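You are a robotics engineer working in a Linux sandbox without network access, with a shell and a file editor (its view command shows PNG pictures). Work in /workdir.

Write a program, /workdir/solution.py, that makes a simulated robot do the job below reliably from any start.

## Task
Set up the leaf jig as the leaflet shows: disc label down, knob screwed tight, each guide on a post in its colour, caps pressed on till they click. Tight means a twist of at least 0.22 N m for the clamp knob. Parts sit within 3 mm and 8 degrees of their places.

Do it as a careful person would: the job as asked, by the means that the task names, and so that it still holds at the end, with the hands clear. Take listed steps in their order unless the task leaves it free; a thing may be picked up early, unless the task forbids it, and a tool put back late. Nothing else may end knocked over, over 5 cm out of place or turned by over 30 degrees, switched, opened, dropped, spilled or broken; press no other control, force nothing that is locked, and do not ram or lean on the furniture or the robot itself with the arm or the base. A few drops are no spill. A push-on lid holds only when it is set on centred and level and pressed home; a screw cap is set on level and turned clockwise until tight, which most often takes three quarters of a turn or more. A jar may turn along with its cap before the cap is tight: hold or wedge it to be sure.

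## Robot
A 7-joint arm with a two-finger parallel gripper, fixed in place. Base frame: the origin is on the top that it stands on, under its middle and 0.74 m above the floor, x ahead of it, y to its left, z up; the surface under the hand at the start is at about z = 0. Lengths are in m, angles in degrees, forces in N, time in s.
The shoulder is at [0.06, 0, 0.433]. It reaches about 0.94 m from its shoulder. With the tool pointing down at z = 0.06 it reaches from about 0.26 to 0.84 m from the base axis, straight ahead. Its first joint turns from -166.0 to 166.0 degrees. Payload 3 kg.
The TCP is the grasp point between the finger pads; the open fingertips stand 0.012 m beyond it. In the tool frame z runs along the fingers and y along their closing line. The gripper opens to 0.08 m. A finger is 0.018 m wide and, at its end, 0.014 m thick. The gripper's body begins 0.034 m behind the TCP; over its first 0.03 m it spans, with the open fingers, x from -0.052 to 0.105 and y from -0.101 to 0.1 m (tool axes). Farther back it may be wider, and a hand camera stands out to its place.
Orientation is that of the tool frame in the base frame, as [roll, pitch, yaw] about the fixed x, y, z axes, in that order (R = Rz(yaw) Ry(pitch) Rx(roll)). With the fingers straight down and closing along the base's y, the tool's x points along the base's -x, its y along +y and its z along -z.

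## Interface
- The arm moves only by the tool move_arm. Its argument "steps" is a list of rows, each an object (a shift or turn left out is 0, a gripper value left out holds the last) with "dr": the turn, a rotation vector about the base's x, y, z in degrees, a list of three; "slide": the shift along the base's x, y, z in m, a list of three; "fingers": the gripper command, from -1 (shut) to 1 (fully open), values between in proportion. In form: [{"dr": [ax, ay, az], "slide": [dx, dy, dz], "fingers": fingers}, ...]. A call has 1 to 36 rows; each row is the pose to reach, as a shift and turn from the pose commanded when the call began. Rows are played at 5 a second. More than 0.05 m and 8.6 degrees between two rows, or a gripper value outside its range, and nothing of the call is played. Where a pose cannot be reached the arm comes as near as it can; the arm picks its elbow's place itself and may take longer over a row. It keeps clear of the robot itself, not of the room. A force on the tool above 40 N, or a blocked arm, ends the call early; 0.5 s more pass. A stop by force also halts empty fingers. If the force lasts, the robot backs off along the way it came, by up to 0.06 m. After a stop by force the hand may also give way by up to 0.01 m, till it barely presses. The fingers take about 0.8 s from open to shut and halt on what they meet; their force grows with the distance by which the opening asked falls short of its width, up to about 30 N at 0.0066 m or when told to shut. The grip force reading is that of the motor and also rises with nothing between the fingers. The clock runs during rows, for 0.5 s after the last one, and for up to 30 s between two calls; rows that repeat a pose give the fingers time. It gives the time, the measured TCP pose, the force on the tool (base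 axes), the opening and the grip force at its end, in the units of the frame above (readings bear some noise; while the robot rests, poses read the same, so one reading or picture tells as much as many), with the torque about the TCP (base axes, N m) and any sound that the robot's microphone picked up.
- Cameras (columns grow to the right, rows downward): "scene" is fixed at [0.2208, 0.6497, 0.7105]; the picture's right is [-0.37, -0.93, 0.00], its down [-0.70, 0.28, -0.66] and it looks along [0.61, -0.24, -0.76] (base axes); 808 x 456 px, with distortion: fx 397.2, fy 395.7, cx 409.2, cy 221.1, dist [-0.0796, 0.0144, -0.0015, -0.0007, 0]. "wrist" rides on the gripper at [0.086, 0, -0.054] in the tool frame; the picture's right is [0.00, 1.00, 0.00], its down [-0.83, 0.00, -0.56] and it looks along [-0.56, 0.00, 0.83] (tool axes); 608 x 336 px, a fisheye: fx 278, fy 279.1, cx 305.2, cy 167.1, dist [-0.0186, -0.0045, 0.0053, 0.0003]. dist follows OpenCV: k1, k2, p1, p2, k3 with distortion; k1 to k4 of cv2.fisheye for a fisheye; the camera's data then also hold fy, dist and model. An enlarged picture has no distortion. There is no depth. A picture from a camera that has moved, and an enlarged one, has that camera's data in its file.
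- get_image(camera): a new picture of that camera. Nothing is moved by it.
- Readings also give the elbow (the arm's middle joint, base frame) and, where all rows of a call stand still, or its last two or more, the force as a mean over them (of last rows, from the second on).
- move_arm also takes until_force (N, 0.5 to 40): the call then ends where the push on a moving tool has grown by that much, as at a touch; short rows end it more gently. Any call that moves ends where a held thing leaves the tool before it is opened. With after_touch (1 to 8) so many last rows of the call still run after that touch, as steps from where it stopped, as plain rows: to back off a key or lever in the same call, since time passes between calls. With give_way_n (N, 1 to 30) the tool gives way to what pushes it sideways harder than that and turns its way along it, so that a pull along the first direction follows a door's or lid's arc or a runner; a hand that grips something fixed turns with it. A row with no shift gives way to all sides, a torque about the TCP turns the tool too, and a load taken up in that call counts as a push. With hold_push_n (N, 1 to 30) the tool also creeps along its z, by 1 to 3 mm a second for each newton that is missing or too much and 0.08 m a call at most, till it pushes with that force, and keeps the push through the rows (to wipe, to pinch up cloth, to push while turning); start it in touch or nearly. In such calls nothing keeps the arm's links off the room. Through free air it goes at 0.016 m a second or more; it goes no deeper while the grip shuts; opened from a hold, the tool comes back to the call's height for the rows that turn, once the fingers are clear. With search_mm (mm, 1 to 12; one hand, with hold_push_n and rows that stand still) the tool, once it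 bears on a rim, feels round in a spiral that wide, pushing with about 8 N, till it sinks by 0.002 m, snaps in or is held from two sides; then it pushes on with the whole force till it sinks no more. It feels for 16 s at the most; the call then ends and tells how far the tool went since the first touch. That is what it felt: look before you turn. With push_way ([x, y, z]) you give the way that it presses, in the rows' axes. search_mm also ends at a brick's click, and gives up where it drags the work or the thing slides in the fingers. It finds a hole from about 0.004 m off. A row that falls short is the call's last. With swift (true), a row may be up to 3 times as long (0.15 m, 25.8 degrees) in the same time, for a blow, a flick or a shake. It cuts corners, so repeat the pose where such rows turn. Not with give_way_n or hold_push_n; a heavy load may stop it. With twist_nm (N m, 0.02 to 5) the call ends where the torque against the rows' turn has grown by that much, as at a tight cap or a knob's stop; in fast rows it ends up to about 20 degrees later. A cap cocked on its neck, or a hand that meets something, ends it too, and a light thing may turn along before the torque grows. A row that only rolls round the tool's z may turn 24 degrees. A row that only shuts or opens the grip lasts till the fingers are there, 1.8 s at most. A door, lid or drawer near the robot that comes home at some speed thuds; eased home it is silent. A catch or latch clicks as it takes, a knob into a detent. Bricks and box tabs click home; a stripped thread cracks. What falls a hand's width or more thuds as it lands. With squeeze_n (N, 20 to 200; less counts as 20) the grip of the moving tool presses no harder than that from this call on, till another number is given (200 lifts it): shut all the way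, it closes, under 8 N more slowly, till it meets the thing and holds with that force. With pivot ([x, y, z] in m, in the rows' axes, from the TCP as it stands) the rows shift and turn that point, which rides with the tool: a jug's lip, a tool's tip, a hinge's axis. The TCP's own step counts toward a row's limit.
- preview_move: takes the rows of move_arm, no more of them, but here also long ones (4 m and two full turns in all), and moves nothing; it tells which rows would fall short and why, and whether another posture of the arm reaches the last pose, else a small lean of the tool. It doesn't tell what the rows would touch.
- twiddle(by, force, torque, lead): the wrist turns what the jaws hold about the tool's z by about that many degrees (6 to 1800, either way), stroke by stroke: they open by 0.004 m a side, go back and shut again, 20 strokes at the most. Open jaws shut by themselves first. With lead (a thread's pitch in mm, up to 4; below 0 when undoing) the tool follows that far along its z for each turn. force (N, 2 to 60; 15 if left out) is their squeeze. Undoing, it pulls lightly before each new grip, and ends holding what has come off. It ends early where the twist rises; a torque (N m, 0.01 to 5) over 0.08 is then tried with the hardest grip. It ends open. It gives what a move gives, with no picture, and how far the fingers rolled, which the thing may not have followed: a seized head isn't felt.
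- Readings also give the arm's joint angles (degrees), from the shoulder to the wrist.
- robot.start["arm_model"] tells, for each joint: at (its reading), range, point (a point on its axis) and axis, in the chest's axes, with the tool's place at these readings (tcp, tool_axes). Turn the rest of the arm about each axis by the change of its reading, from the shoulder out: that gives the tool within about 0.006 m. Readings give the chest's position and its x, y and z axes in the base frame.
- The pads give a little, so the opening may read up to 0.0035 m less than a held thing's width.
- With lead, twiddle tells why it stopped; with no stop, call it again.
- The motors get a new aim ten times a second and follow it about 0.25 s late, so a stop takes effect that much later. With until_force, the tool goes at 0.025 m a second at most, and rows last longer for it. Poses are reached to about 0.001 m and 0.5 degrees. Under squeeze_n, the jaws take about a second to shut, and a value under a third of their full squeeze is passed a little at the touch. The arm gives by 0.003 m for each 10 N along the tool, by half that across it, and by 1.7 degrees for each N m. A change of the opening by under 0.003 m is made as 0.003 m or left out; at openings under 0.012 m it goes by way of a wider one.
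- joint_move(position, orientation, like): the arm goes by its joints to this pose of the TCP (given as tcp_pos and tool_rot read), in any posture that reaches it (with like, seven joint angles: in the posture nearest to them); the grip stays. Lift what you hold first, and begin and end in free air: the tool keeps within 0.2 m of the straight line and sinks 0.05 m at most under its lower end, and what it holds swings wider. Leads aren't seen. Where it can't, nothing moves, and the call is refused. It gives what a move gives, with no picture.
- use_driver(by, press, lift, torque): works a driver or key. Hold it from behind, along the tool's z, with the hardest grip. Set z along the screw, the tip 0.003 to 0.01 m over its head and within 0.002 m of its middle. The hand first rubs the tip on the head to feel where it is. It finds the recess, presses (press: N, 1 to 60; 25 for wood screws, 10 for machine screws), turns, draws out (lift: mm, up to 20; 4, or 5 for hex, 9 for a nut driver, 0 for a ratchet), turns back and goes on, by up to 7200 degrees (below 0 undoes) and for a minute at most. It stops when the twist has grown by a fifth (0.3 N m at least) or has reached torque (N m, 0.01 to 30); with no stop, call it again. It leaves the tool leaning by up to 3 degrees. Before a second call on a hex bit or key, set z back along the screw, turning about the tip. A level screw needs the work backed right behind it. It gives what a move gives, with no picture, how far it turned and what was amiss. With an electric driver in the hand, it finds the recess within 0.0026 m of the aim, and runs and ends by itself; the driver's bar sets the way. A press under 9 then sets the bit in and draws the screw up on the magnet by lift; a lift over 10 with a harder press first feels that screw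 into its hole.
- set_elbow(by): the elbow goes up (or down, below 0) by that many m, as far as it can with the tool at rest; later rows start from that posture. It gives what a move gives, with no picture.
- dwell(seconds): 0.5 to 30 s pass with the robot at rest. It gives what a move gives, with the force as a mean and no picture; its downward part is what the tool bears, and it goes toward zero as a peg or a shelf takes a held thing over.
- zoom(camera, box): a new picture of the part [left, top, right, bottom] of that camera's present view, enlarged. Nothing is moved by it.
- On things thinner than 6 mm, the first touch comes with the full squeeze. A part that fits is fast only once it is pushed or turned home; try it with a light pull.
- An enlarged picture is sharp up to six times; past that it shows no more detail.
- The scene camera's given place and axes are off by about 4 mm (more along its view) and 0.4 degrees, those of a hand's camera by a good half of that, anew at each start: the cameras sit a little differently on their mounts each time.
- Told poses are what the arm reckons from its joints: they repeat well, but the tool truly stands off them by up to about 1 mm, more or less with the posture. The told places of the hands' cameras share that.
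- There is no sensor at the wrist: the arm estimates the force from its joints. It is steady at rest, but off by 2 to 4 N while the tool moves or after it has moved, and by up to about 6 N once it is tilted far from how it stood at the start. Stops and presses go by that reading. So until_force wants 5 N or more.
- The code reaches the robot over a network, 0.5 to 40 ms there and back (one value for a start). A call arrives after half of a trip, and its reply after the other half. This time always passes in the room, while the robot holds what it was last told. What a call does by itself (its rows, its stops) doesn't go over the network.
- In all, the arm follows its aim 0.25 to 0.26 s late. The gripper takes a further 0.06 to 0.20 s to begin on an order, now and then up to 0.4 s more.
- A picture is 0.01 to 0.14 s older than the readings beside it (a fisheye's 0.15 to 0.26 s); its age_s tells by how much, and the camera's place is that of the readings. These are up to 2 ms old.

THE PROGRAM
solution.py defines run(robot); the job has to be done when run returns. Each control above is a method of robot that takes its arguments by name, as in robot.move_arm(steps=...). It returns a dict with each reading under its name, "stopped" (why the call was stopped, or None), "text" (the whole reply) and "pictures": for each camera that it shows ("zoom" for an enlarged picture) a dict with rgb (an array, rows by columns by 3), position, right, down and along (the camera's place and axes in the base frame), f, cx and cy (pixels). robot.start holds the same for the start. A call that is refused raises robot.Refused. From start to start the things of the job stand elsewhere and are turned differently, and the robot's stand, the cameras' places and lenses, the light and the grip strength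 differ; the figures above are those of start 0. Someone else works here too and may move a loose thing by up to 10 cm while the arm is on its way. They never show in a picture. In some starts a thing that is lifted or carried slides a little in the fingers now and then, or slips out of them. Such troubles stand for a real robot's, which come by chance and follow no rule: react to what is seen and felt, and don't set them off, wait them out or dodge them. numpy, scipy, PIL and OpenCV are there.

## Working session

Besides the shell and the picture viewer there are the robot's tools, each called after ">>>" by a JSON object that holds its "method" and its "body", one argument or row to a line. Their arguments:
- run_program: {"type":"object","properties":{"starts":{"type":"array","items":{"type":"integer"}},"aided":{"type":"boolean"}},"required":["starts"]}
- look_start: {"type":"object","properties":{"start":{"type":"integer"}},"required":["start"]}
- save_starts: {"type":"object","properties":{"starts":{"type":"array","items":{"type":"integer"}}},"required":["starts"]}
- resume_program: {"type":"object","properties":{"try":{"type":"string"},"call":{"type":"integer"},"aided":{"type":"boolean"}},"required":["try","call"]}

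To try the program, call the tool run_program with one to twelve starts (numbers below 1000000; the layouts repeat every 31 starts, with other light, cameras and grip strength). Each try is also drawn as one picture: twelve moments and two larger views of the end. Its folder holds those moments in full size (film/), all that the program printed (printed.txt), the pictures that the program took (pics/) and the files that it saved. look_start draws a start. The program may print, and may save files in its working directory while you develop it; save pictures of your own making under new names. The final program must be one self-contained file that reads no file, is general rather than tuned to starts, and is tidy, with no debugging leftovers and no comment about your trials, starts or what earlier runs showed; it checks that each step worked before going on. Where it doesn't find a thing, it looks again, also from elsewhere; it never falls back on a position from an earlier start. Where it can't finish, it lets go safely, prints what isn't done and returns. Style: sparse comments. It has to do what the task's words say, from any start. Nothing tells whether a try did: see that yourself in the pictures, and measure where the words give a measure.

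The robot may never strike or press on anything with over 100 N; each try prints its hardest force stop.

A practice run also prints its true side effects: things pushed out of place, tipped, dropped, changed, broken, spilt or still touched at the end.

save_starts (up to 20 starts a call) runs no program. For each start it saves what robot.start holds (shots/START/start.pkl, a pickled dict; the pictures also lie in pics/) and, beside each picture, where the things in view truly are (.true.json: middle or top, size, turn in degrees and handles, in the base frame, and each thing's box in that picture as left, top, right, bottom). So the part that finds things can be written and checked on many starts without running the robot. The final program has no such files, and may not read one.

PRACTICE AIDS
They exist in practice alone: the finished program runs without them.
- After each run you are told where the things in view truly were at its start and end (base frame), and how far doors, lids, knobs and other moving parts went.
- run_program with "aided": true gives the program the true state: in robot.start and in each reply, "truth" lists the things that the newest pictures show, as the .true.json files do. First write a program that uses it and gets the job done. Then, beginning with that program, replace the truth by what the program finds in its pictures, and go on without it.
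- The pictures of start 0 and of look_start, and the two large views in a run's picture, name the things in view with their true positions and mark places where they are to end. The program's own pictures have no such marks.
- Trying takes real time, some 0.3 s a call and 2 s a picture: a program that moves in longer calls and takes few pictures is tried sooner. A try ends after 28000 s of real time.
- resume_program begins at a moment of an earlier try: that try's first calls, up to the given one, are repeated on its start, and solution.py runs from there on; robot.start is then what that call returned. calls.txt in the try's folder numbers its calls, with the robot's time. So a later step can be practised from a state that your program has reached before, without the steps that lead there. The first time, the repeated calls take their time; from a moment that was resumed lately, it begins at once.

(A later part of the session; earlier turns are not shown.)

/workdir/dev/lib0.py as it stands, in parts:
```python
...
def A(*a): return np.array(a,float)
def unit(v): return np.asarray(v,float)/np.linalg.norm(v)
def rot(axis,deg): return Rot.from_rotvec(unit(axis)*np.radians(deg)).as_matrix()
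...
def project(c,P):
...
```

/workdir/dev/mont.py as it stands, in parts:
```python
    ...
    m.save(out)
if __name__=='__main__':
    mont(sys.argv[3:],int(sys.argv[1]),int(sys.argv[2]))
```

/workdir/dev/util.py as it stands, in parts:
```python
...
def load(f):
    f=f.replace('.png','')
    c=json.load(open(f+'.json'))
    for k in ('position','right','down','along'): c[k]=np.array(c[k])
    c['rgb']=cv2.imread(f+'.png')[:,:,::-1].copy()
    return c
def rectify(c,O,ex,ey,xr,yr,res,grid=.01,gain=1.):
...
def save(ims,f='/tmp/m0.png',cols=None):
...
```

View /tmp/m1.png

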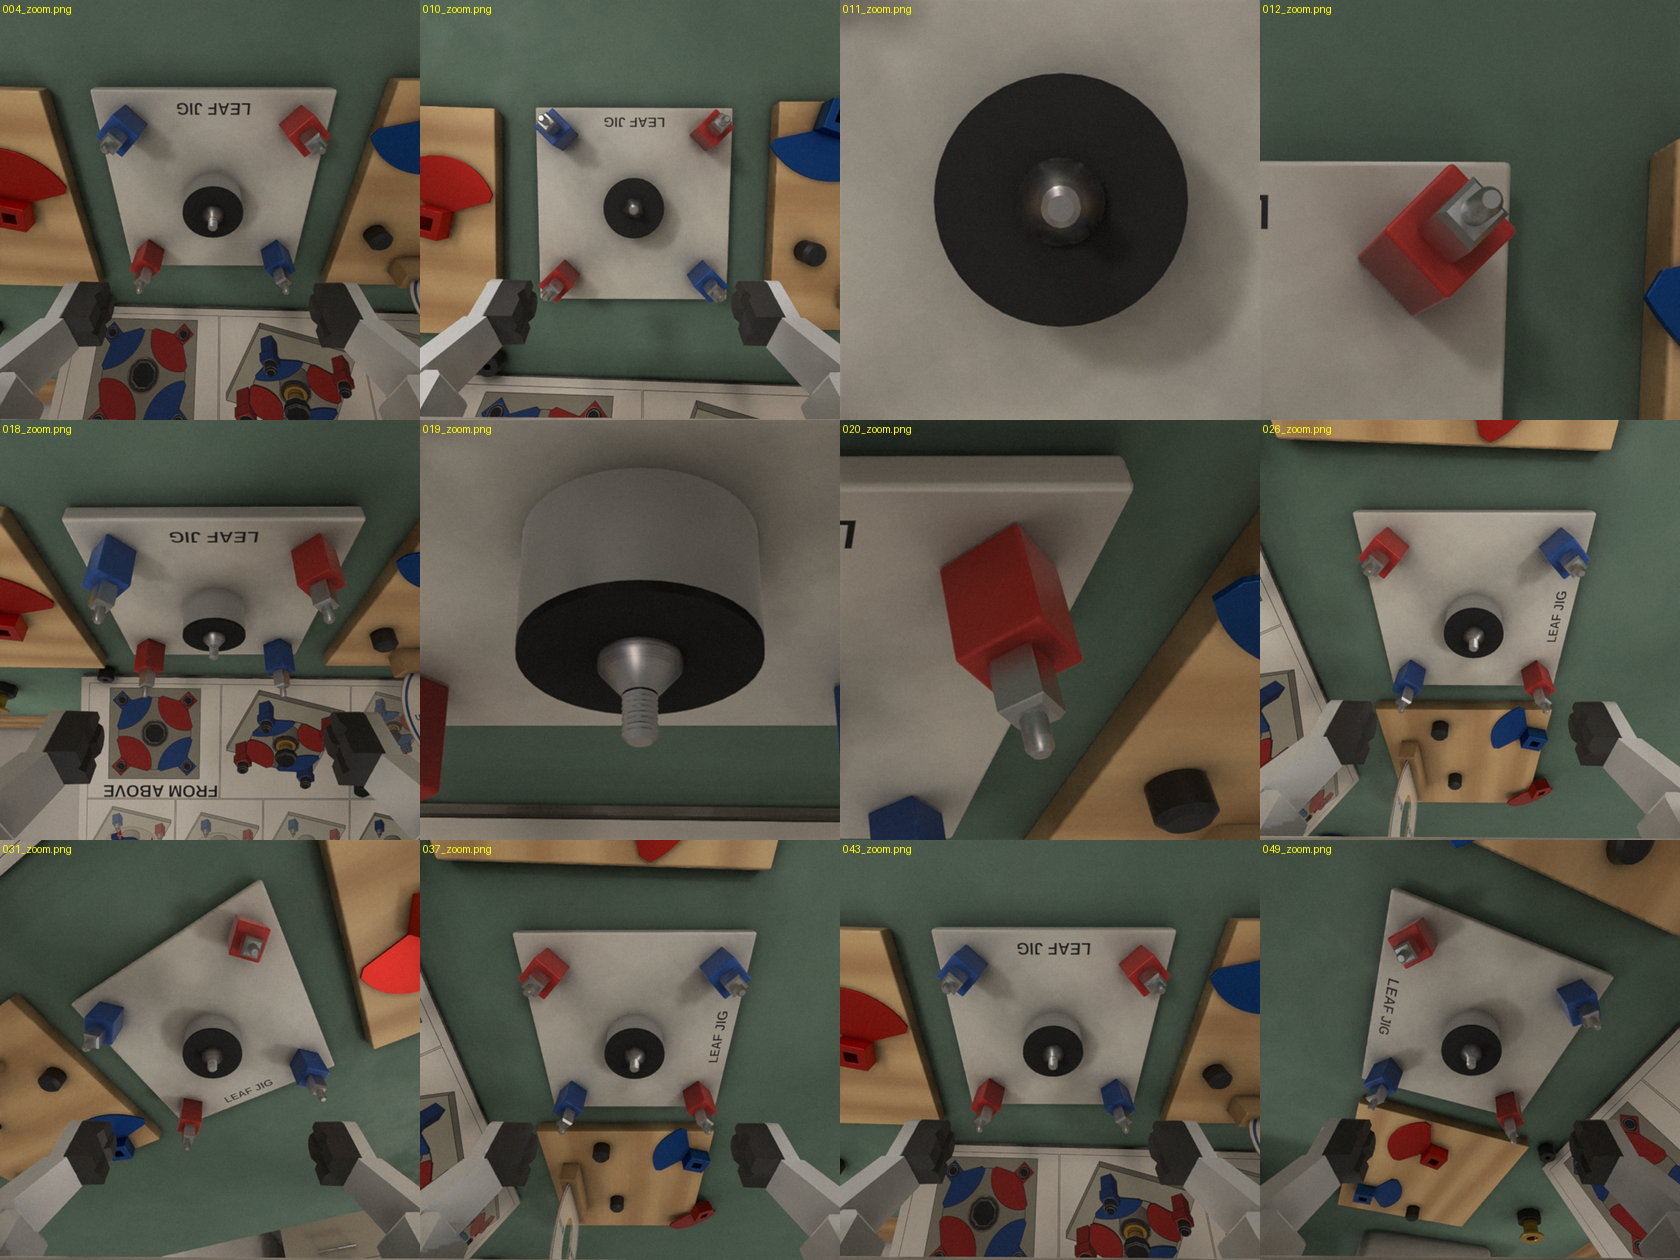

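View /tmp/m0.png

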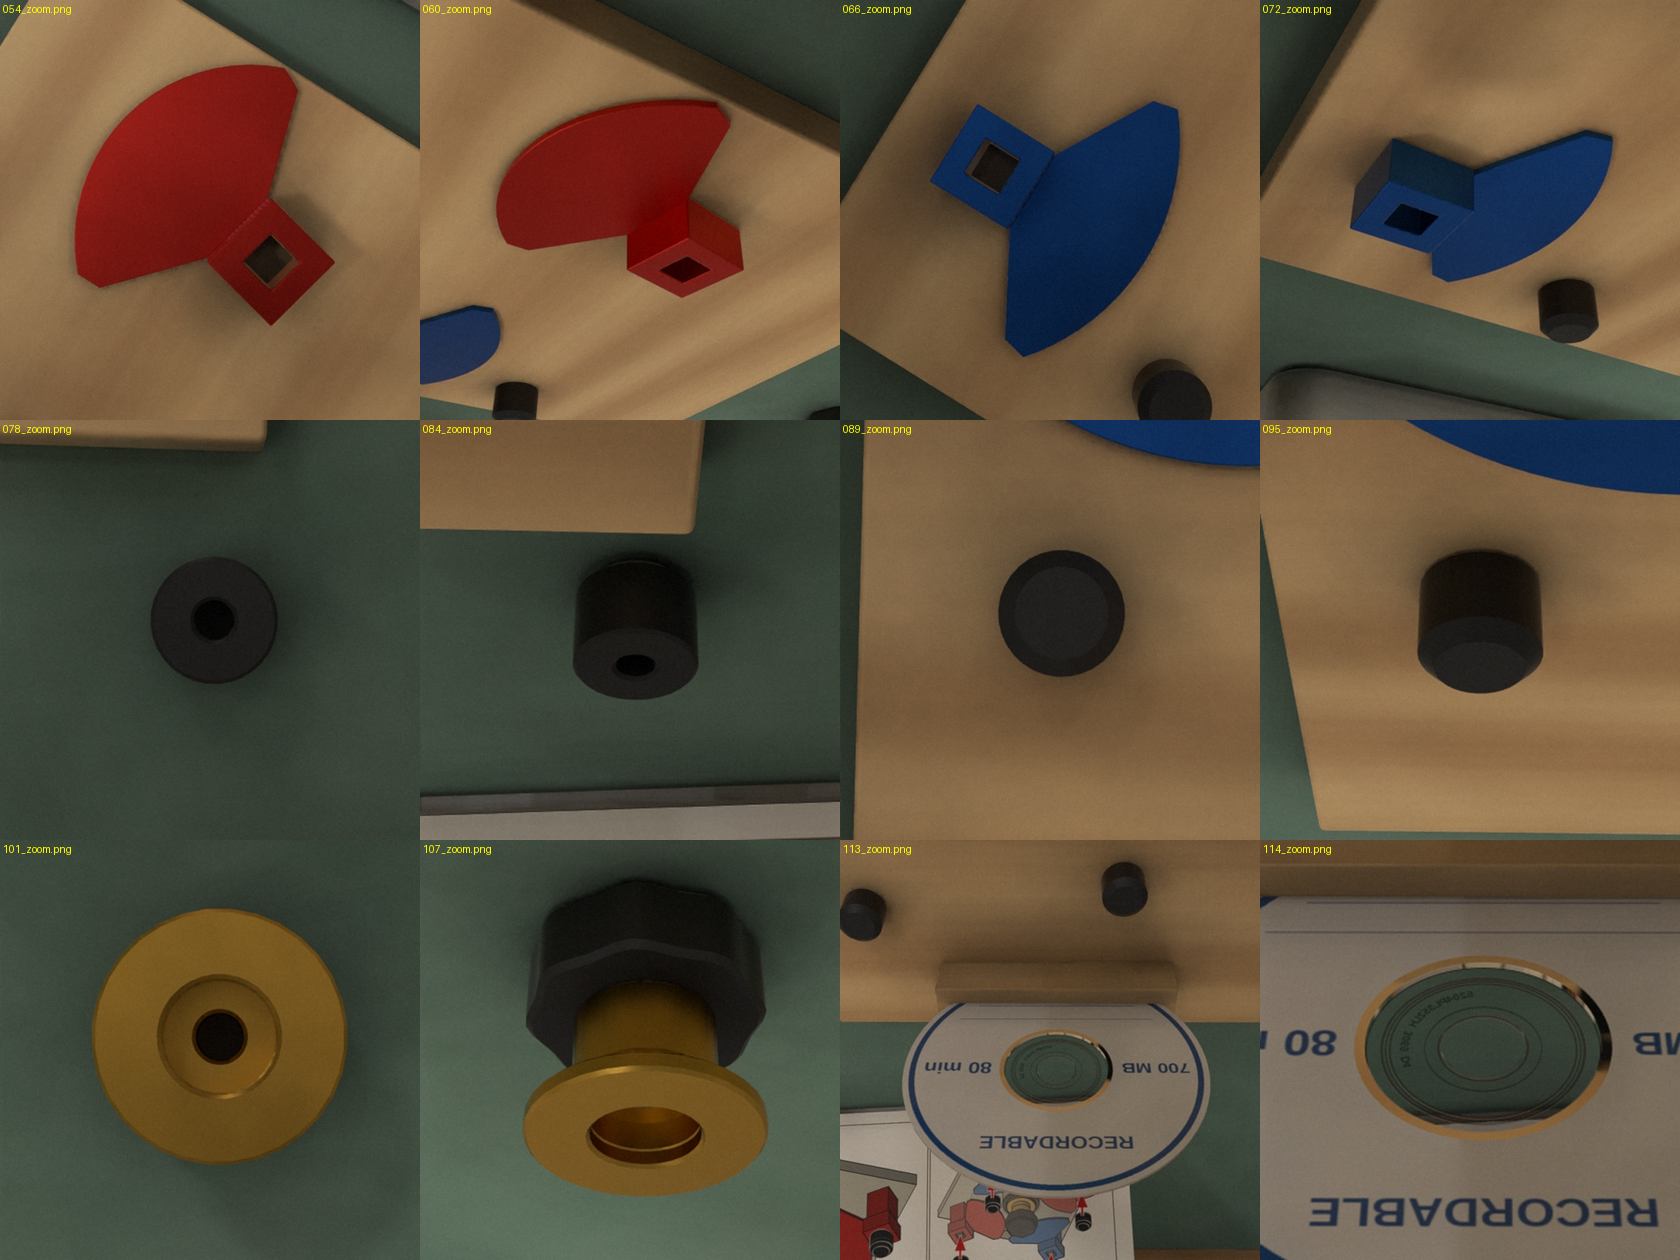

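```bash
cd /workdir/dev; python3 - <<'E'
from util import *
d='../runs/006_start7/pics/'
B=A(.265,.47,0);X,Y,Z=np.eye(3)
ims=[rectify(load(d+'019_zoom'),B,Y,-Z,(-.03,.03),(-.06,0),.0001,.005,1.4),
rectify(load(d+'020_zoom'),B+A(-.056,.056,0),unit([1,1,0]),-Z,(-.03,.03),(-.07,-.01),.0001,.005,1.4),
rectify(load(d+'107_zoom'),A(.451,.2,0),Y,-Z,(-.03,.03),(-.05,.01),.0001,.005,1.8),
rectify(load(d+'011_zoom'),B+A(0,0,.032),X,Y,(-.03,.03),(-.03,.03),.0001,.005,1.4),
rectify(load(d+'012_zoom'),B+A(-.056,.056,.034),unit([1,-1,0]),unit([1,1,0]),(-.03,.03),(-.03,.03),.0001,.005,1.4),
rectify(load(d+'095_zoom'),A(.284,.182,.012),Y,-Z,(-.03,.03),(-.04,.02),.0001,.005,2),
]
save(ims,cols=3)
E
```

```text
(no output)
```

View /tmp/m0.png

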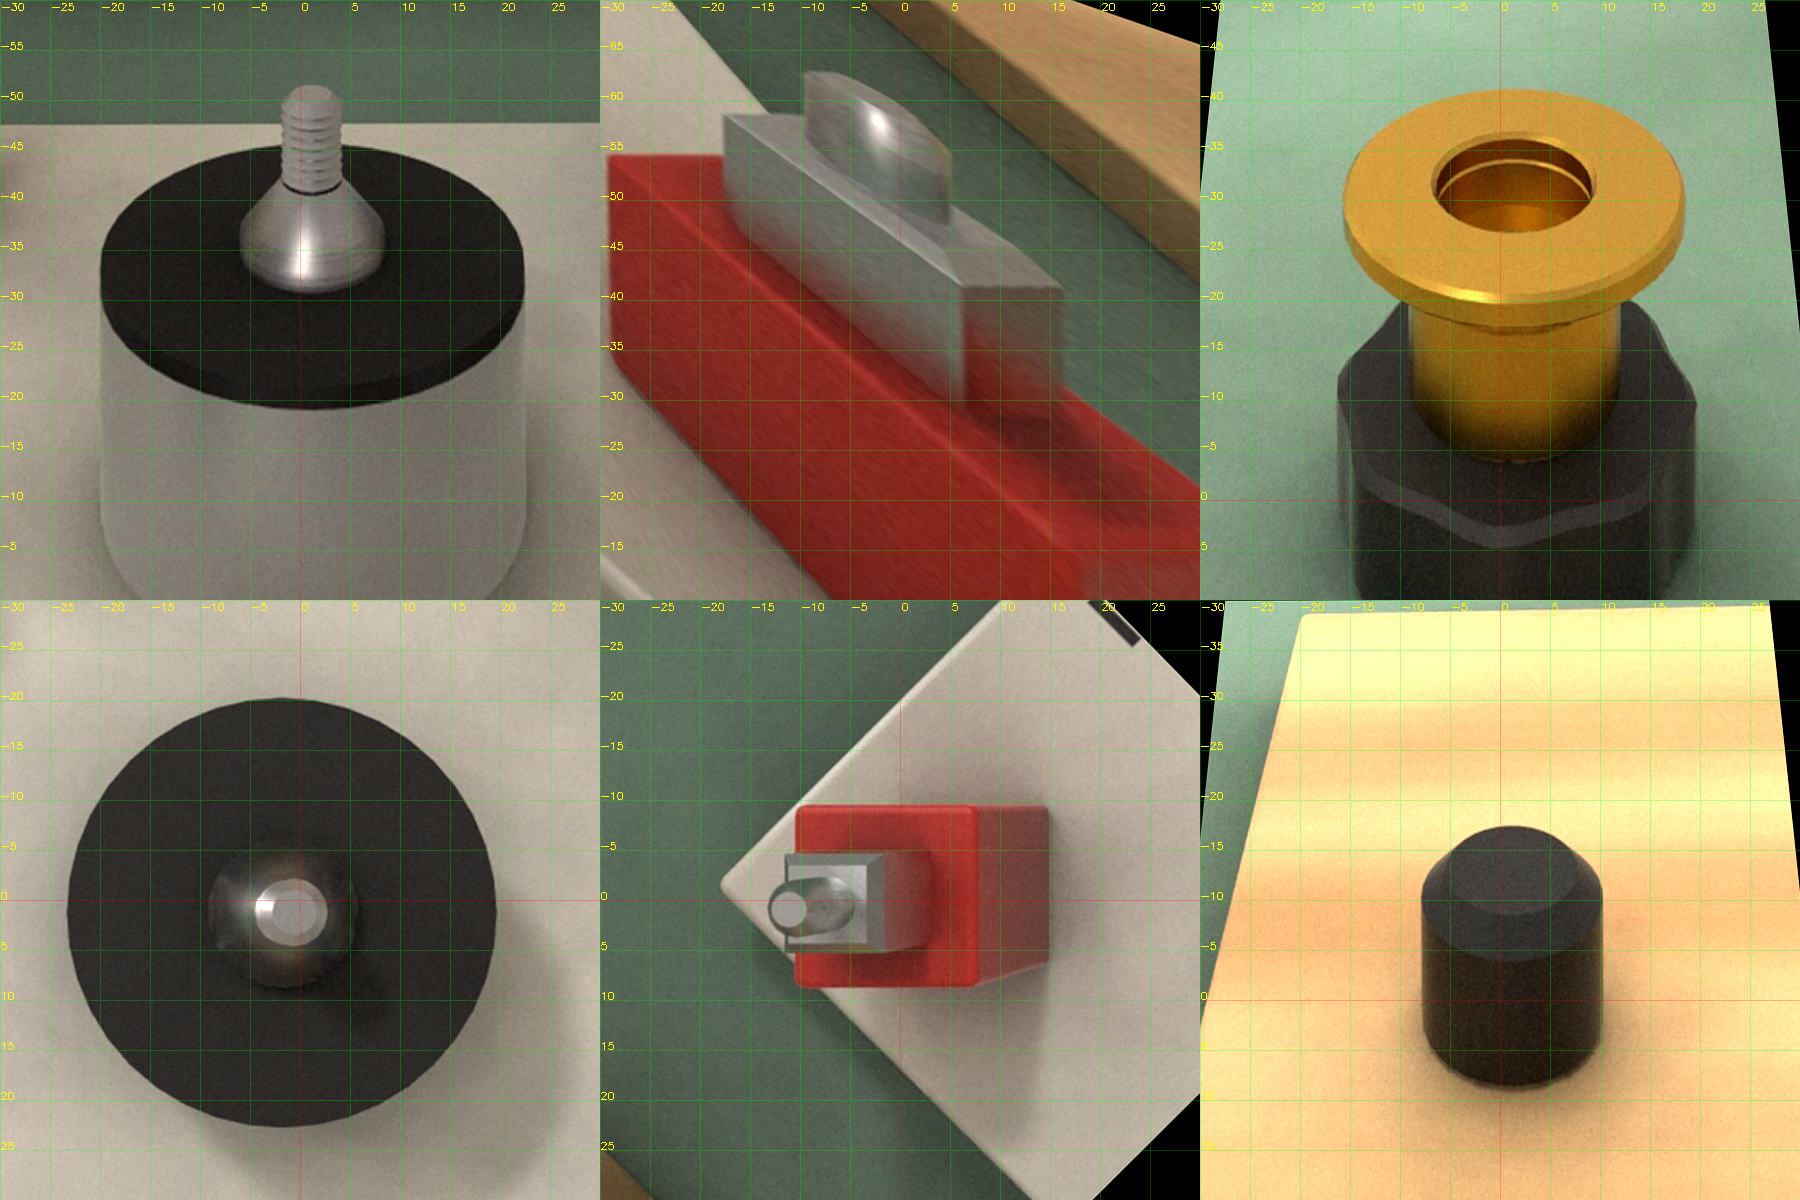

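```bash
cd /workdir/dev; awk '/^go/{print $2,$3,$4,$5,$6,$7,$8,$(NF-6),$(NF-5),$(NF-4),$(NF-3),$(NF-2),$(NF-1),$NF}' ../runs/006_start7/printed.txt | sed -n '1,45p' | awk 'NR%2==0'; python3 - <<'E'
import json,numpy as np,pickle
for i in range(31):
    T={}
    for f in ('scene','wrist'):
        for t in json.load(open(f'../shots/{i}/pics/000_{f}.true.json'))['things']: T[(t['name'],tuple(t['centre']))]=t
    T=[t for t in T.values() if t['name'].split()[-1] in('guide','cap','knob','disc')]
    d=[(round(float(np.hypot(t['centre'][0]-.06,t['centre'][1])),3),t['name'].split()[-1],t['tilt'],round(t['yaw']-np.degrees(np.arctan2(t['centre'][1],t['centre'][0]-.06)))) for t in T]
    print(i,len(T),[x for x in sorted(d)[::-1] if x[0]>.76],'near',min(d))
E
```

```text
3.5 [0.2473, 0.4696, 0.1278] [180.0, 0.0, 180.0] [57.6, 28.2, 8.7, 133.9, -13.0, 18.6, 77.6]
6.1 [0.2987, 0.4702, 0.1691] [-179.8, -30.2, -180.0] [31.3, 33.1, 25.7, 118.4, 14.0, 50.1, 44.6]
8.7 [0.2983, 0.4697, 0.1697] [179.8, -29.8, -179.8] [31.4, 32.7, 25.7, 119.0, 14.2, 49.3, 44.4]
12.3 [0.1952, 0.4706, 0.1185] [179.8, 25.0, 179.8] [113.8, 34.2, -34.8, 137.4, -30.0, 12.3, 113.8]
16.6 [0.264, 0.4528, 0.1704] [180.0, 0.1, -89.9] [51.8, 20.7, 12.3, 137.3, -11.3, 22.7, -16.3]
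19.1 [0.2654, 0.4521, 0.1692] [-179.9, 0.1, -89.9] [51.3, 20.9, 12.7, 137.3, -11.8, 22.5, -16.0]
22.8 [0.2801, 0.4606, 0.1274] [-179.9, -0.2, -30.1] [42.7, 30.2, 18.2, 132.1, -26.7, 21.0, -66.1]
26.2 [0.2656, 0.4519, 0.1698] [-179.9, 0.5, -89.8] [50.8, 20.8, 13.1, 137.6, -12.0, 22.0, -16.1]
28.7 [0.2652, 0.452, 0.1698] [-180.0, -0.1, -90.2] [50.6, 20.9, 13.3, 137.2, -12.3, 23.0, -15.4]
33.1 [0.2469, 0.4693, 0.1272] [-179.9, -0.1, -179.9] [71.9, 27.8, -2.9, 134.1, 4.5, 18.2, 65.0]
36.8 [0.2585, 0.4865, 0.1698] [179.6, -0.2, 109.8] [99.1, 27.0, -28.5, 130.8, 27.7, 27.3, 118.6]
39.3 [0.2596, 0.4869, 0.1705] [-180.0, -0.1, 109.8] [108.3, 30.2, -37.4, 129.5, 36.7, 30.9, 112.4]
42.5 [0.2778, 0.2877, 0.0909] [180.0, -33.8, 120.2] [71.7, 27.2, -23.0, 149.5, 101.2, 42.2, 12.8]
45.8 [0.239, 0.3555, 0.1706] [-180.0, 19.9, 119.9] [134.1, 28.1, -59.2, 147.3, 18.2, 33.7, 118.5]
48.3 [0.2392, 0.3541, 0.1703] [-180.0, 19.8, 119.9] [136.2, 29.8, -60.7, 147.4, 21.9, 34.1, 115.8]
51.8 [0.2527, 0.1758, 0.0908] [-179.8, -33.9, 120.2] [81.7, 29.5, -42.9, 161.6, 101.5, 54.0, 0.2]
57.2 [0.2218, 0.2302, 0.1693] [179.8, 10.0, 119.9] [-22.1, -23.9, 101.2, 169.5, 52.1, 21.3, 87.3]
60.2 [0.2135, 0.2428, 0.1695] [-179.9, 19.8, 119.7] [-22.1, -23.5, 101.1, 167.4, 23.7, 25.1, 114.2]
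64.4 [0.4349, 0.3522, 0.0824] [179.9, -33.8, 180.0] [-107.5, -54.0, 141.9, 105.3, 53.6, 73.4, 2.5]
67.9 [0.3587, 0.3526, 0.1699] [-179.8, 19.9, -179.6] [-61.1, -36.1, 128.6, 145.1, 59.3, 9.5, 16.0]
70.8 [0.3574, 0.3515, 0.1704] [-179.9, 19.8, 179.8] [-60.2, -36.4, 128.0, 145.2, 60.0, 10.1, 16.2]
74.2 [0.3247, 0.1821, 0.0951] [180.0, -34.1, 179.7] [-98.9, -39.0, 134.4, 141.8, 55.5, 60.0, -15.0]
0 10 [(0.801, 'cap', 0, -31), (0.796, 'guide', 17, -76)] near (0.267, 'guide', 0, 151)
1 10 [(0.802, 'cap', 0, 93)] near (0.233, 'guide', 0, -222)
2 10 [(0.828, 'cap', 0, 6), (0.803, 'guide', 28, 64), (0.761, 'cap', 0, 79)] near (0.269, 'guide', 0, -230)
3 10 [(0.8, 'cap', 0, -196)] near (0.242, 'cap', 180, -88)
4 10 [(0.82, 'cap', 0, -41), (0.8, 'guide', 0, -103)] near (0.269, 'guide', 0, -230)
5 10 [] near (0.221, 'guide', 0, 149)
6 10 [(0.826, 'cap', 0, -20)] near (0.269, 'guide', 0, -230)
7 10 [(0.766, 'guide', 18, -181)] near (0.272, 'guide', 0, 127)
8 10 [] near (0.25, 'guide', 0, 140)
9 10 [] near (0.251, 'guide', 0, 139)
10 10 [(0.762, 'guide', 0, 44)] near (0.269, 'guide', 0, -230)
11 10 [(0.799, 'guide', 19, 22), (0.785, 'disc', 90, 21)] near (0.276, 'cap', 0, -60)
12 10 [(0.838, 'cap', 0, 25), (0.791, 'guide', 0, -6)] near (0.273, 'knob', 90, -27)
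13 10 [] near (0.233, 'guide', 0, 138)
14 10 [(0.81, 'guide', 0, -212)] near (0.253, 'cap', 88, 203)
15 10 [(0.779, 'cap', 180, -193)] near (0.203, 'guide', 0, -212)
16 10 [] near (0.203, 'guide', 0, -212)
17 10 [(0.778, 'cap', 0, 12), (0.767, 'guide', 0, 144)] near (0.251, 'guide', 0, 139)
18 10 [] near (0.233, 'guide', 0, -222)
19 10 [(0.843, 'cap', 88, 99), (0.77, 'guide', 0, 127)] near (0.287, 'guide', 0, 131)
20 10 [] near (0.216, 'guide', 0, 144)
21 10 [(0.792, 'cap', 88, 98), (0.766, 'cap', 0, -226)] near (0.209, 'cap', 180, 44)
22 10 [] near (0.26, 'guide', 0, 142)
23 10 [(0.834, 'guide', 0, 104)] near (0.253, 'guide', 0, -171)
24 10 [(0.807, 'guide', 0, -106)] near (0.276, 'guide', 0, 127)
25 10 [] near (0.251, 'guide', 0, -87)
26 10 [] near (0.202, 'guide', 0, -211)
27 10 [(0.795, 'guide', 0, -168), (0.764, 'cap', 0, -71)] near (0.269, 'guide', 0, -230)
28 10 [(0.82, 'guide', 0, 142)] near (0.253, 'guide', 0, 134)
29 10 [(0.793, 'guide', 0, -148), (0.763, 'cap', 0, 2)] near (0.269, 'guide', 0, -230)
30 10 [(0.821, 'guide', 0, 139)] near (0.251, 'guide', 0, 139)
```

```bash
cd /workdir/dev; cat > geo.py <<'E'
import numpy as np, cv2
from scipy.spatial import ConvexHull
from scipy.optimize import least_squares
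from util import *
MM=1e-3
class Solid:
    def __init__(s,pts,paint):
        s.pts=np.asarray(pts,float); s.paint=paint
        h=ConvexHull(s.pts); eq=h.equations
        e=[(t[(k+1)%3],t[(k+2)%3],i,j) for i,(t,nb) in enumerate(zip(h.simplices,h.neighbors)) for k,j in enumerate(nb) if j>i and eq[i,:3]@eq[j,:3]<.99999]
        s.e=np.array(e); s.fa=eq[s.e[:,2]]; s.fb=eq[s.e[:,3]]; s.planes=np.unique(eq.round(7),axis=0)
    def hit(s,o,d):
        den=d@s.planes[:,:3].T; num=-(s.planes[:,:3]@o+s.planes[:,3])
        t=num/np.where(np.abs(den)<1e-12,1e-12,den)
        tin=np.where(den<0,t,-np.inf).max(1); tout=np.where(den>=0,t,np.inf).min(1)
        return np.where((tin<tout)&(tin>0),tin,np.inf)
def lathe(prof,n=32,ph=0):
    a=(np.arange(n)+ph)*2*np.pi/n
    return np.array([[r*np.cos(t),r*np.sin(t),z] for r,z in prof for t in a])*MM
def prism(poly,z0,z1): return np.array([[x,y,z] for z in (z0,z1) for x,y in poly])*MM
def box(x0,x1,y0,y1,z0,z1): return prism([(x0,y0),(x1,y0),(x1,y1),(x0,y1)],z0,z1)
def outline(solids,eye,gap):
    out=[]
    for k,s in enumerate(solids):
        if not s.paint: continue
        e4=np.append(eye,1); m=(s.fa@e4>0)!=(s.fb@e4>0)
        for (i,j,_,_),n in zip(s.e[m],(s.fa+s.fb)[m,:3]):
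            L=np.linalg.norm(s.pts[j]-s.pts[i]); c=max(1,int(L/gap))
            for f in (np.arange(c)+.5)/c:
                X=s.pts[i]*(1-f)+s.pts[j]*f; o=unit(np.cross(s.pts[j]-s.pts[i],X-eye)); o*=np.sign(o@n)
                out.append((k,i,j,f,*X,*o))
    out=np.array(out); X=out[:,4:7]; o=out[:,7:10]; k=out[:,0].astype(int)
    paints=np.array([s.paint for s in solids]+['-'])
    def first(P):
        t=np.array([s.hit(eye,P-eye) for s in solids]); return np.where(np.isfinite(t.min(0)),t.argmin(0),-1)
    ok=(first(X-o*3e-4)==k)
    for g in (3e-4,1e-3):
        b=first(X+o*g); ok&=(paints[b]!=paints[k])&(paints[b]!='')
    return out[ok]
def tint(rgb,paint):
    r,g,b=np.moveaxis(rgb,-1,0); s=r+g+b+20
    if paint=='red': return (r-g)/s*2
    if paint=='blue': return (b-r)/s*2
    if paint=='black': return -np.log(s)
    if paint=='white': return np.log(s)
    if paint=='brass': return (r-b)/s*2
def search(img,uv,n,paint,reach):
    t=np.arange(-reach-2,reach+2.01,.5)
    P=(uv[:,None]+n[:,None]*t[None,:,None]).astype(np.float32); tang=np.column_stack([-n[:,1],n[:,0]]).astype(np.float32)[:,None]
    prof=sum(cv2.remap(img,*np.moveaxis(P+tang*s,-1,0),cv2.INTER_LINEAR) for s in (-1.5,0,1.5))/3
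    f=tint(prof,paint); g=f[:,:-6]-f[:,6:]
    d=np.linalg.norm(prof[:,2:-4]-prof[:,4:-2],axis=2); tt=t[3:-3]
    i=(g*(1-.5*(tt/reach)**2)).argmax(1); r=np.arange(len(i))
    w=np.where(np.abs(np.arange(len(tt))-i[:,None])<=3,d,0); j=w.argmax(1)
    w=np.where(np.abs(np.arange(len(tt))-j[:,None])<=2,d,0)**2
    H,W=img.shape[:2]
    return (w*tt).sum(1)/(w.sum(1)+1e-9),g[r,i]*((uv>reach+3).all(1)&(uv[:,0]<W-reach-3)&(uv[:,1]<H-reach-3))
def tool_of(c):
    # tool frame from the told camera axes
    Rc=np.column_stack([c['right'],c['down'],c['along']]); return Rc
def fixed(c,x):
    c=dict(c); Rc=np.column_stack([c['right'],c['down'],c['along']])
    U,_,V=np.linalg.svd(Rc); Rc=U@V
    c['position']=c['position']+Rc@x[:3]*MM; Rc=Rc@Rot.from_rotvec(x[3:6],degrees=True).as_matrix()
    c['right'],c['down'],c['along']=Rc.T; return c
def solve(build,x0,names,items,reaches,prior=None,gap=2e-3,verbose=True):
    """build(x)-> list per item of (cam, solids spec [(pts,paint)] in world)"""
    x=np.array(x0,float)
    for reach in reaches:
        obs=[]
        for c,spec in build(x):
            sol=[Solid(*s) for s in spec]; o=outline(sol,c['position'],gap)
            uv=project(c,o[:,4:7]); n=project(c,o[:,4:7]+o[:,7:]*1e-4)-uv
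            tg=np.array([sol[int(k)].pts[int(j)]-sol[int(k)].pts[int(i)] for k,i,j in o[:,:3]]); tg=project(c,o[:,4:7]+tg*.01)-uv
            m=np.column_stack([-tg[:,1],tg[:,0]]); m/=np.linalg.norm(m,axis=1)[:,None]; n=m*np.sign((m*n).sum(1))[:,None]
            pn=np.array([sol[int(k)].paint for k in o[:,0]]); off=np.zeros(len(o)); st=off.copy(); img=c['rgb'].astype(np.float32)
            for p in set(pn): off[pn==p],st[pn==p]=search(img,uv[pn==p],n[pn==p],p,reach)
            ok=st>.12; st0=np.cumsum([0]+[len(s.pts) for s in sol]); k=o[ok,0].astype(int)
            obs.append((st0[k]+o[ok,1].astype(int),st0[k]+o[ok,2].astype(int),o[ok,3:4],(uv+n*off[:,None])[ok],n[ok]))
        def res(x):
            r=[]
            for (c,spec),(i,j,f,uv,n) in zip(build(x),obs):
                P=np.vstack([s[0] for s in spec]); r.append(((project(c,P[i]*(1-f)+P[j]*f)-uv)*n).sum(1))
            return np.concatenate(r+[(x-x0)/(prior if prior is not None else 10)])
        s=least_squares(res,x,loss='cauchy',f_scale=max(.5,reach/6),diff_step=None,max_nfev=15); x=s.x
        if verbose: print(reach,len(s.fun),np.median(np.abs(s.fun)).round(2))
    print({n:round(v,2) for n,v in zip(names,x.tolist())})
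    return x,obs
def overlay(c,spec,gap=1e-3,z=1,gain=1.3):
    sol=[Solid(*s) for s in spec]; o=outline(sol,c['position'],gap); im=np.clip(cv2.resize(c['rgb'],None,fx=z,fy=z)*gain,0,255).astype(np.uint8)
    for u,v in (project(c,o[:,4:7])+.5)*z-.5: cv2.circle(im,(int(u*16),int(v*16)),10,(0,255,0),-1,cv2.LINE_AA,4)
    return im
def put(spec,p,R): return [(P@R.T+p,k) for P,k in spec]
E
cat > m1.py <<'E'
from geo import *
d='../runs/006_start7/pics/'
C=[load(d+f'{i:03d}_zoom') for i in (4,10,11,12,18,19,20,26,31,49)]
names='cx cy cz rx ry rz x y z yaw half ph hr hz hk pr pw pz'.split()
x0=np.array([0,0,0,0,0,0,265,470,0,0,75,10,21,32,2,79,9,36.])
def jig(x):
    half,ph,hr,hz,hk,pr,pw,pz=x[10:18]
    s=[(box(-half,half,-half,half,0,ph),'white'),(lathe([(hr,ph),(hr,hz-hk)],48),'white'),(lathe([(hr,hz-hk),(hr,hz)],48),'black'),(lathe([(7.5,hz),(7.5,hz+3),(3,hz+10)]),''),(lathe([(3.2,hz),(3.2,52)]),'')]
    for k in range(4):
        R=rot([0,0,1],45+90*k)
        s+=put([(box(pr-pw,pr+pw,-pw,pw,ph,pz),'blue' if k%2==0 else 'red'),(box(pr-4.6,pr+4.6,-4.6,4.6,pz,49),''),(box(pr-2.8,pr+2.8,-2.8,2.8,pz,59),'')],0,R)
    return put(s,x[6:9]*MM,rot([0,0,1],x[9]))
def build(x):
    s=jig(x); return [(fixed(c,x),s) for c in C]
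pr=np.ones(18)*3; pr[10:]=.01
x,_=solve(build,x0,names,C,[25,12,6],pr)
x0[:10]=x[:10]; pr[11:]=3
x,obs=solve(build,x0,names,C,[12,8,5,4,3],pr)
np.save('cal7.npy',x)
b=build(x); save([overlay(*b[i]) for i in (0,3,4,5,6,8)],cols=3)
E
time python3 m1.py
```

```text
25 3489 0.32
12 3429 0.3
6 3439 0.27
{'cx': 0.32, 'cy': 1.17, 'cz': -1.86, 'rx': -0.14, 'ry': -0.25, 'rz': -0.17, 'x': 264.21, 'y': 470.61, 'z': 3.7, 'yaw': 0.05, 'half': 75.0, 'ph': 9.24, 'hr': 21.04, 'hz': 33.66, 'hk': 2.0, 'pr': 77.34, 'pw': 8.74, 'pz': 34.85}
12 3491 0.28
8 3431 0.26
5 3434 0.27
4 3429 0.26
3 3430 0.25
{'cx': 0.43, 'cy': 1.31, 'cz': -1.84, 'rx': -0.11, 'ry': -0.28, 'rz': -0.16, 'x': 264.2, 'y': 470.61, 'z': 3.85, 'yaw': 0.04, 'half': 75.0, 'ph': 9.1, 'hr': 20.99, 'hz': 33.62, 'hk': 2.09, 'pr': 77.31, 'pw': 8.73, 'pz': 34.77}
real	0m6.796s
user	0m8.856s
sys	0m0.184s
```

View /tmp/m0.png

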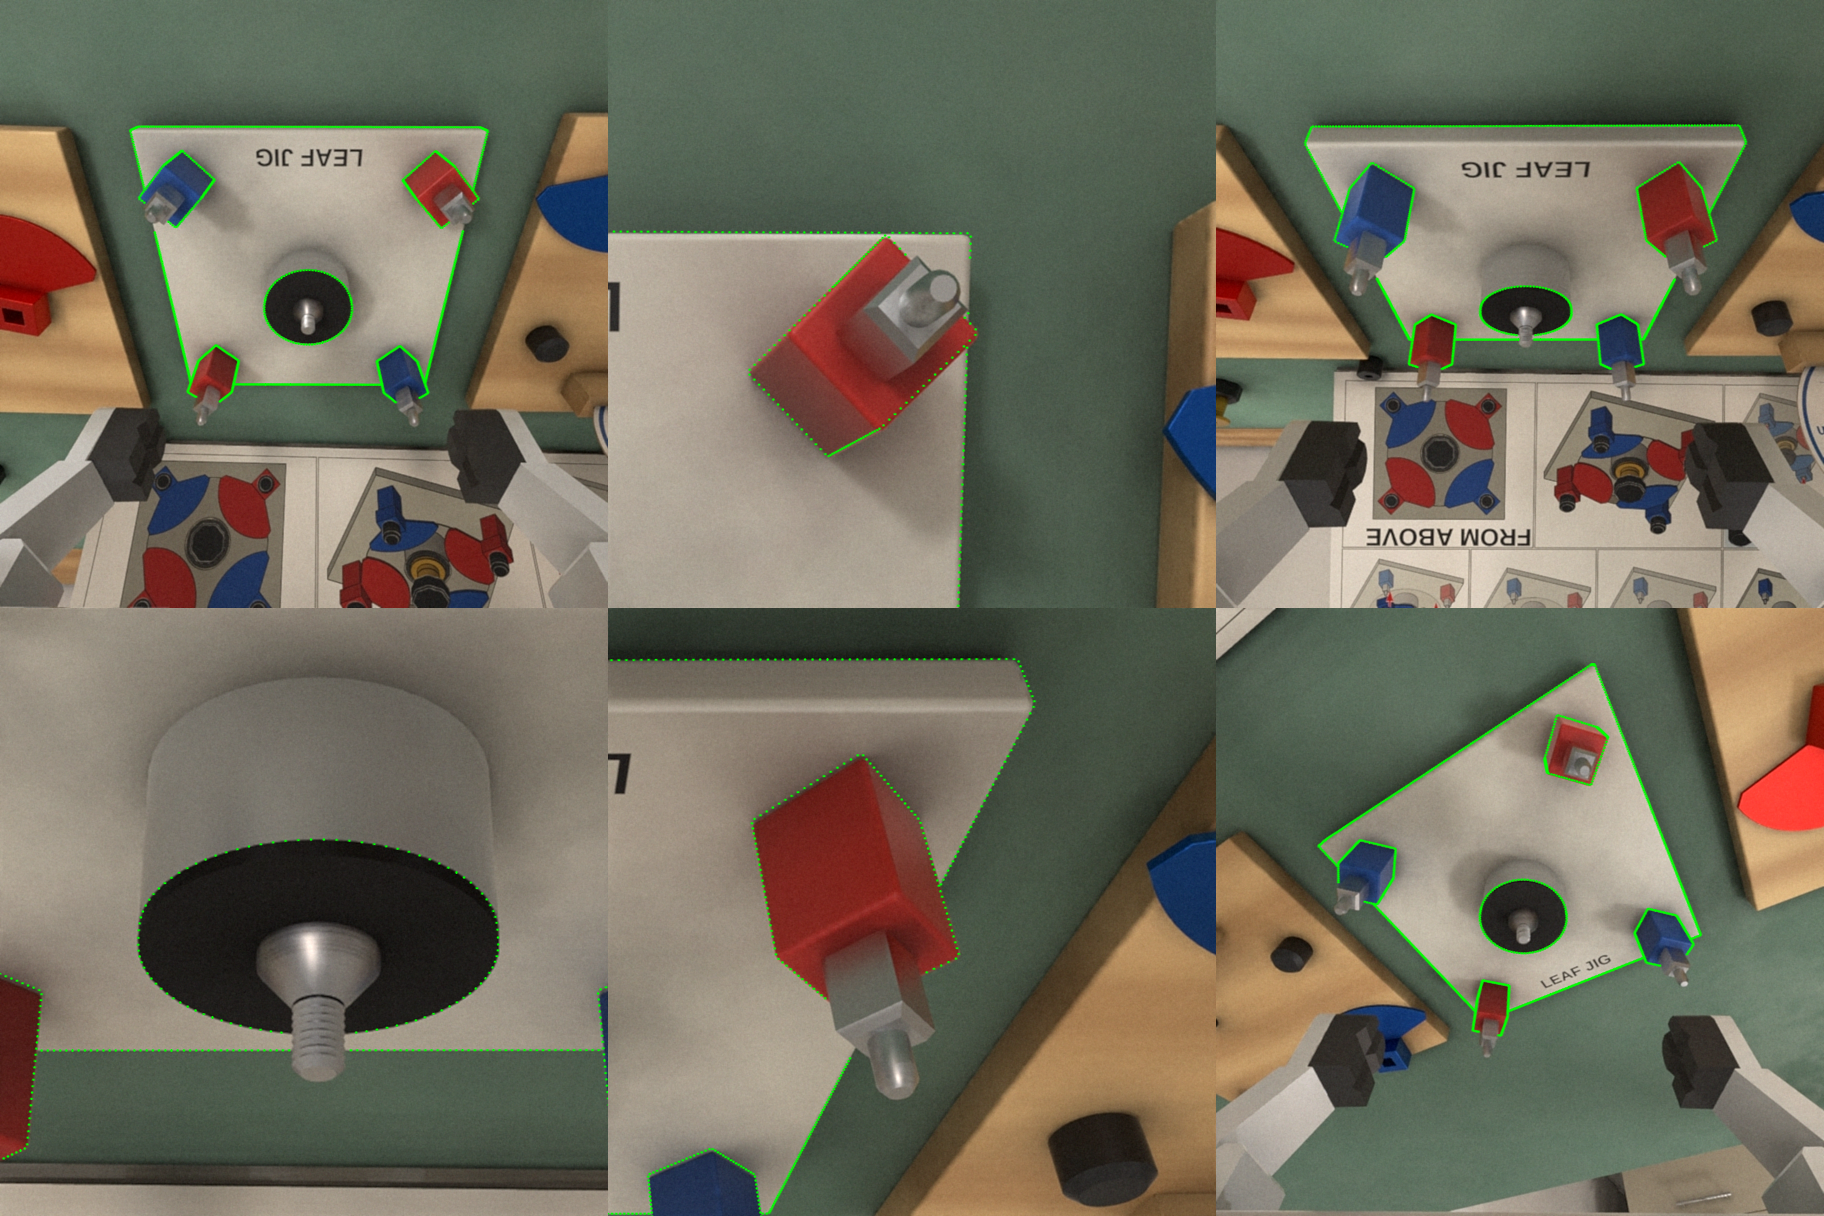

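```bash
cd /workdir/dev; cat > m1.py <<'E'
from geo import *
d='../runs/006_start7/pics/'
C=[load(d+f'{i:03d}_zoom') for i in (4,10,11,12,18,19,20,26,31,49)]
names='cx cy cz rx ry rz x y z yaw half ph hr hz hk pr pw pz fs'.split()
x0=np.array([0,0,0,0,0,0,265,470,0,0,75,10,21,34,2,77.5,9,35.,0])
def bev(x0,x1,y0,y1,z0,z1,b): return np.vstack([box(x0+b,x1-b,y0+b,y1-b,z0,z1),box(x0,x1,y0+b,y1-b,z0+b,z1-b),box(x0+b,x1-b,y0,y1,z0+b,z1-b)])
def jig(x):
    half,ph,hr,hz,hk,pr,pw,pz=x[10:18]
    s=[(bev(-half,half,-half,half,0,ph,.7),'white'),(lathe([(hr,ph),(hr,hz-hk)],48),'white'),(lathe([(hr,hz-hk),(hr,hz)],48),'black'),(lathe([(7.5,hz),(7.5,hz+3),(3,hz+10)]),''),(lathe([(3.2,hz),(3.2,52)]),'')]
    for k in range(4):
        R=rot([0,0,1],45+90*k)
        s+=put([(bev(pr-pw,pr+pw,-pw,pw,ph,pz,.4),'blue' if k%2==0 else 'red'),(box(pr-4.6,pr+4.6,-4.6,4.6,pz,49),''),(box(pr-2.8,pr+2.8,-2.8,2.8,pz,59),'')],0,R)
    return put(s,x[6:9]*MM,rot([0,0,1],x[9]))
def fx(c,x):
    c=fixed(c,x); c['f']=c['f']*(1+x[18]/100); return c
def build(x):
    s=jig(x); return [(fx(c,x),s) for c in C]
if __name__=='__main__':
  pr=np.ones(19)*3; pr[10:]=.01
  x,_=solve(build,x0,names,C,[25,12,6],pr,verbose=False)
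  x0[:10]=x[:10]; pr[11:18]=3
  x,obs=solve(build,x0,names,C,[8,4,3],pr)
  np.save('cal7.npy',x)
  pr[18]=3
  x,obs=solve(build,x,names,C,[4,3],pr)
  pr[18]=.001; pr[10]=3; x[18]=0
  x,obs=solve(build,x,names,C,[4,3],pr)
E
time python3 m1.py
```

```text
{'cx': 0.27, 'cy': 1.09, 'cz': -1.34, 'rx': -0.13, 'ry': -0.24, 'rz': -0.21, 'x': 264.17, 'y': 470.63, 'z': 3.28, 'yaw': 0.09, 'half': 75.0, 'ph': 9.88, 'hr': 21.0, 'hz': 34.0, 'hk': 2.0, 'pr': 77.15, 'pw': 8.83, 'pz': 35.01, 'fs': -0.0}
8 3574 0.21
4 3580 0.16
3 3583 0.15
{'cx': 0.37, 'cy': 1.18, 'cz': -1.36, 'rx': -0.12, 'ry': -0.26, 'rz': -0.2, 'x': 264.15, 'y': 470.63, 'z': 3.36, 'yaw': 0.08, 'half': 75.0, 'ph': 9.84, 'hr': 20.96, 'hz': 33.99, 'hk': 2.06, 'pr': 77.13, 'pw': 8.82, 'pz': 35.26, 'fs': -0.0}
4 3581 0.16
3 3581 0.15
{'cx': 0.4, 'cy': 1.22, 'cz': -0.99, 'rx': -0.11, 'ry': -0.27, 'rz': -0.2, 'x': 264.15, 'y': 470.63, 'z': 3.41, 'yaw': 0.08, 'half': 75.0, 'ph': 9.79, 'hr': 20.96, 'hz': 33.94, 'hk': 2.07, 'pr': 77.12, 'pw': 8.82, 'pz': 35.24, 'fs': -0.2}
4 3578 0.18
3 3584 0.15
{'cx': 0.39, 'cy': 1.19, 'cz': -1.93, 'rx': -0.12, 'ry': -0.27, 'rz': -0.19, 'x': 264.16, 'y': 470.63, 'z': 3.3, 'yaw': 0.06, 'half': 75.22, 'ph': 9.86, 'hr': 21.02, 'hz': 34.08, 'hk': 2.07, 'pr': 77.36, 'pw': 8.85, 'pz': 35.36, 'fs': -0.0}
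real	0m7.293s
user	0m10.567s
sys	0m0.063s
```

```bash
cd /workdir/dev; python3 - <<'E'
from geo import *
d='../runs/006_start7/pics/'
x=np.load('cal7.npy'); L=lambda i: fixed(load(d+f'{i:03d}_zoom'),x)
B=A(x[6],x[7],0)*MM;X,Y,Z=np.eye(3); P=B+rot(Z,135)@A(.07713,0,0)
c=L(20); h=unit(np.cross(Z,P-c['position']))
ims=[rectify(L(19),B,Y,-Z,(-.015,.015),(-.062,-.032),.00005,.002,1.4),
rectify(c,P,h,-Z,(-.015,.015),(-.062,-.032),.00005,.002,1.4),
rectify(L(12),P+A(0,0,.0495),unit([1,-1,0]),unit([1,1,0]),(-.015,.015),(-.015,.015),.00005,.002,1.4),
]
save(ims,cols=3)
E
```

```text
(no output)
```

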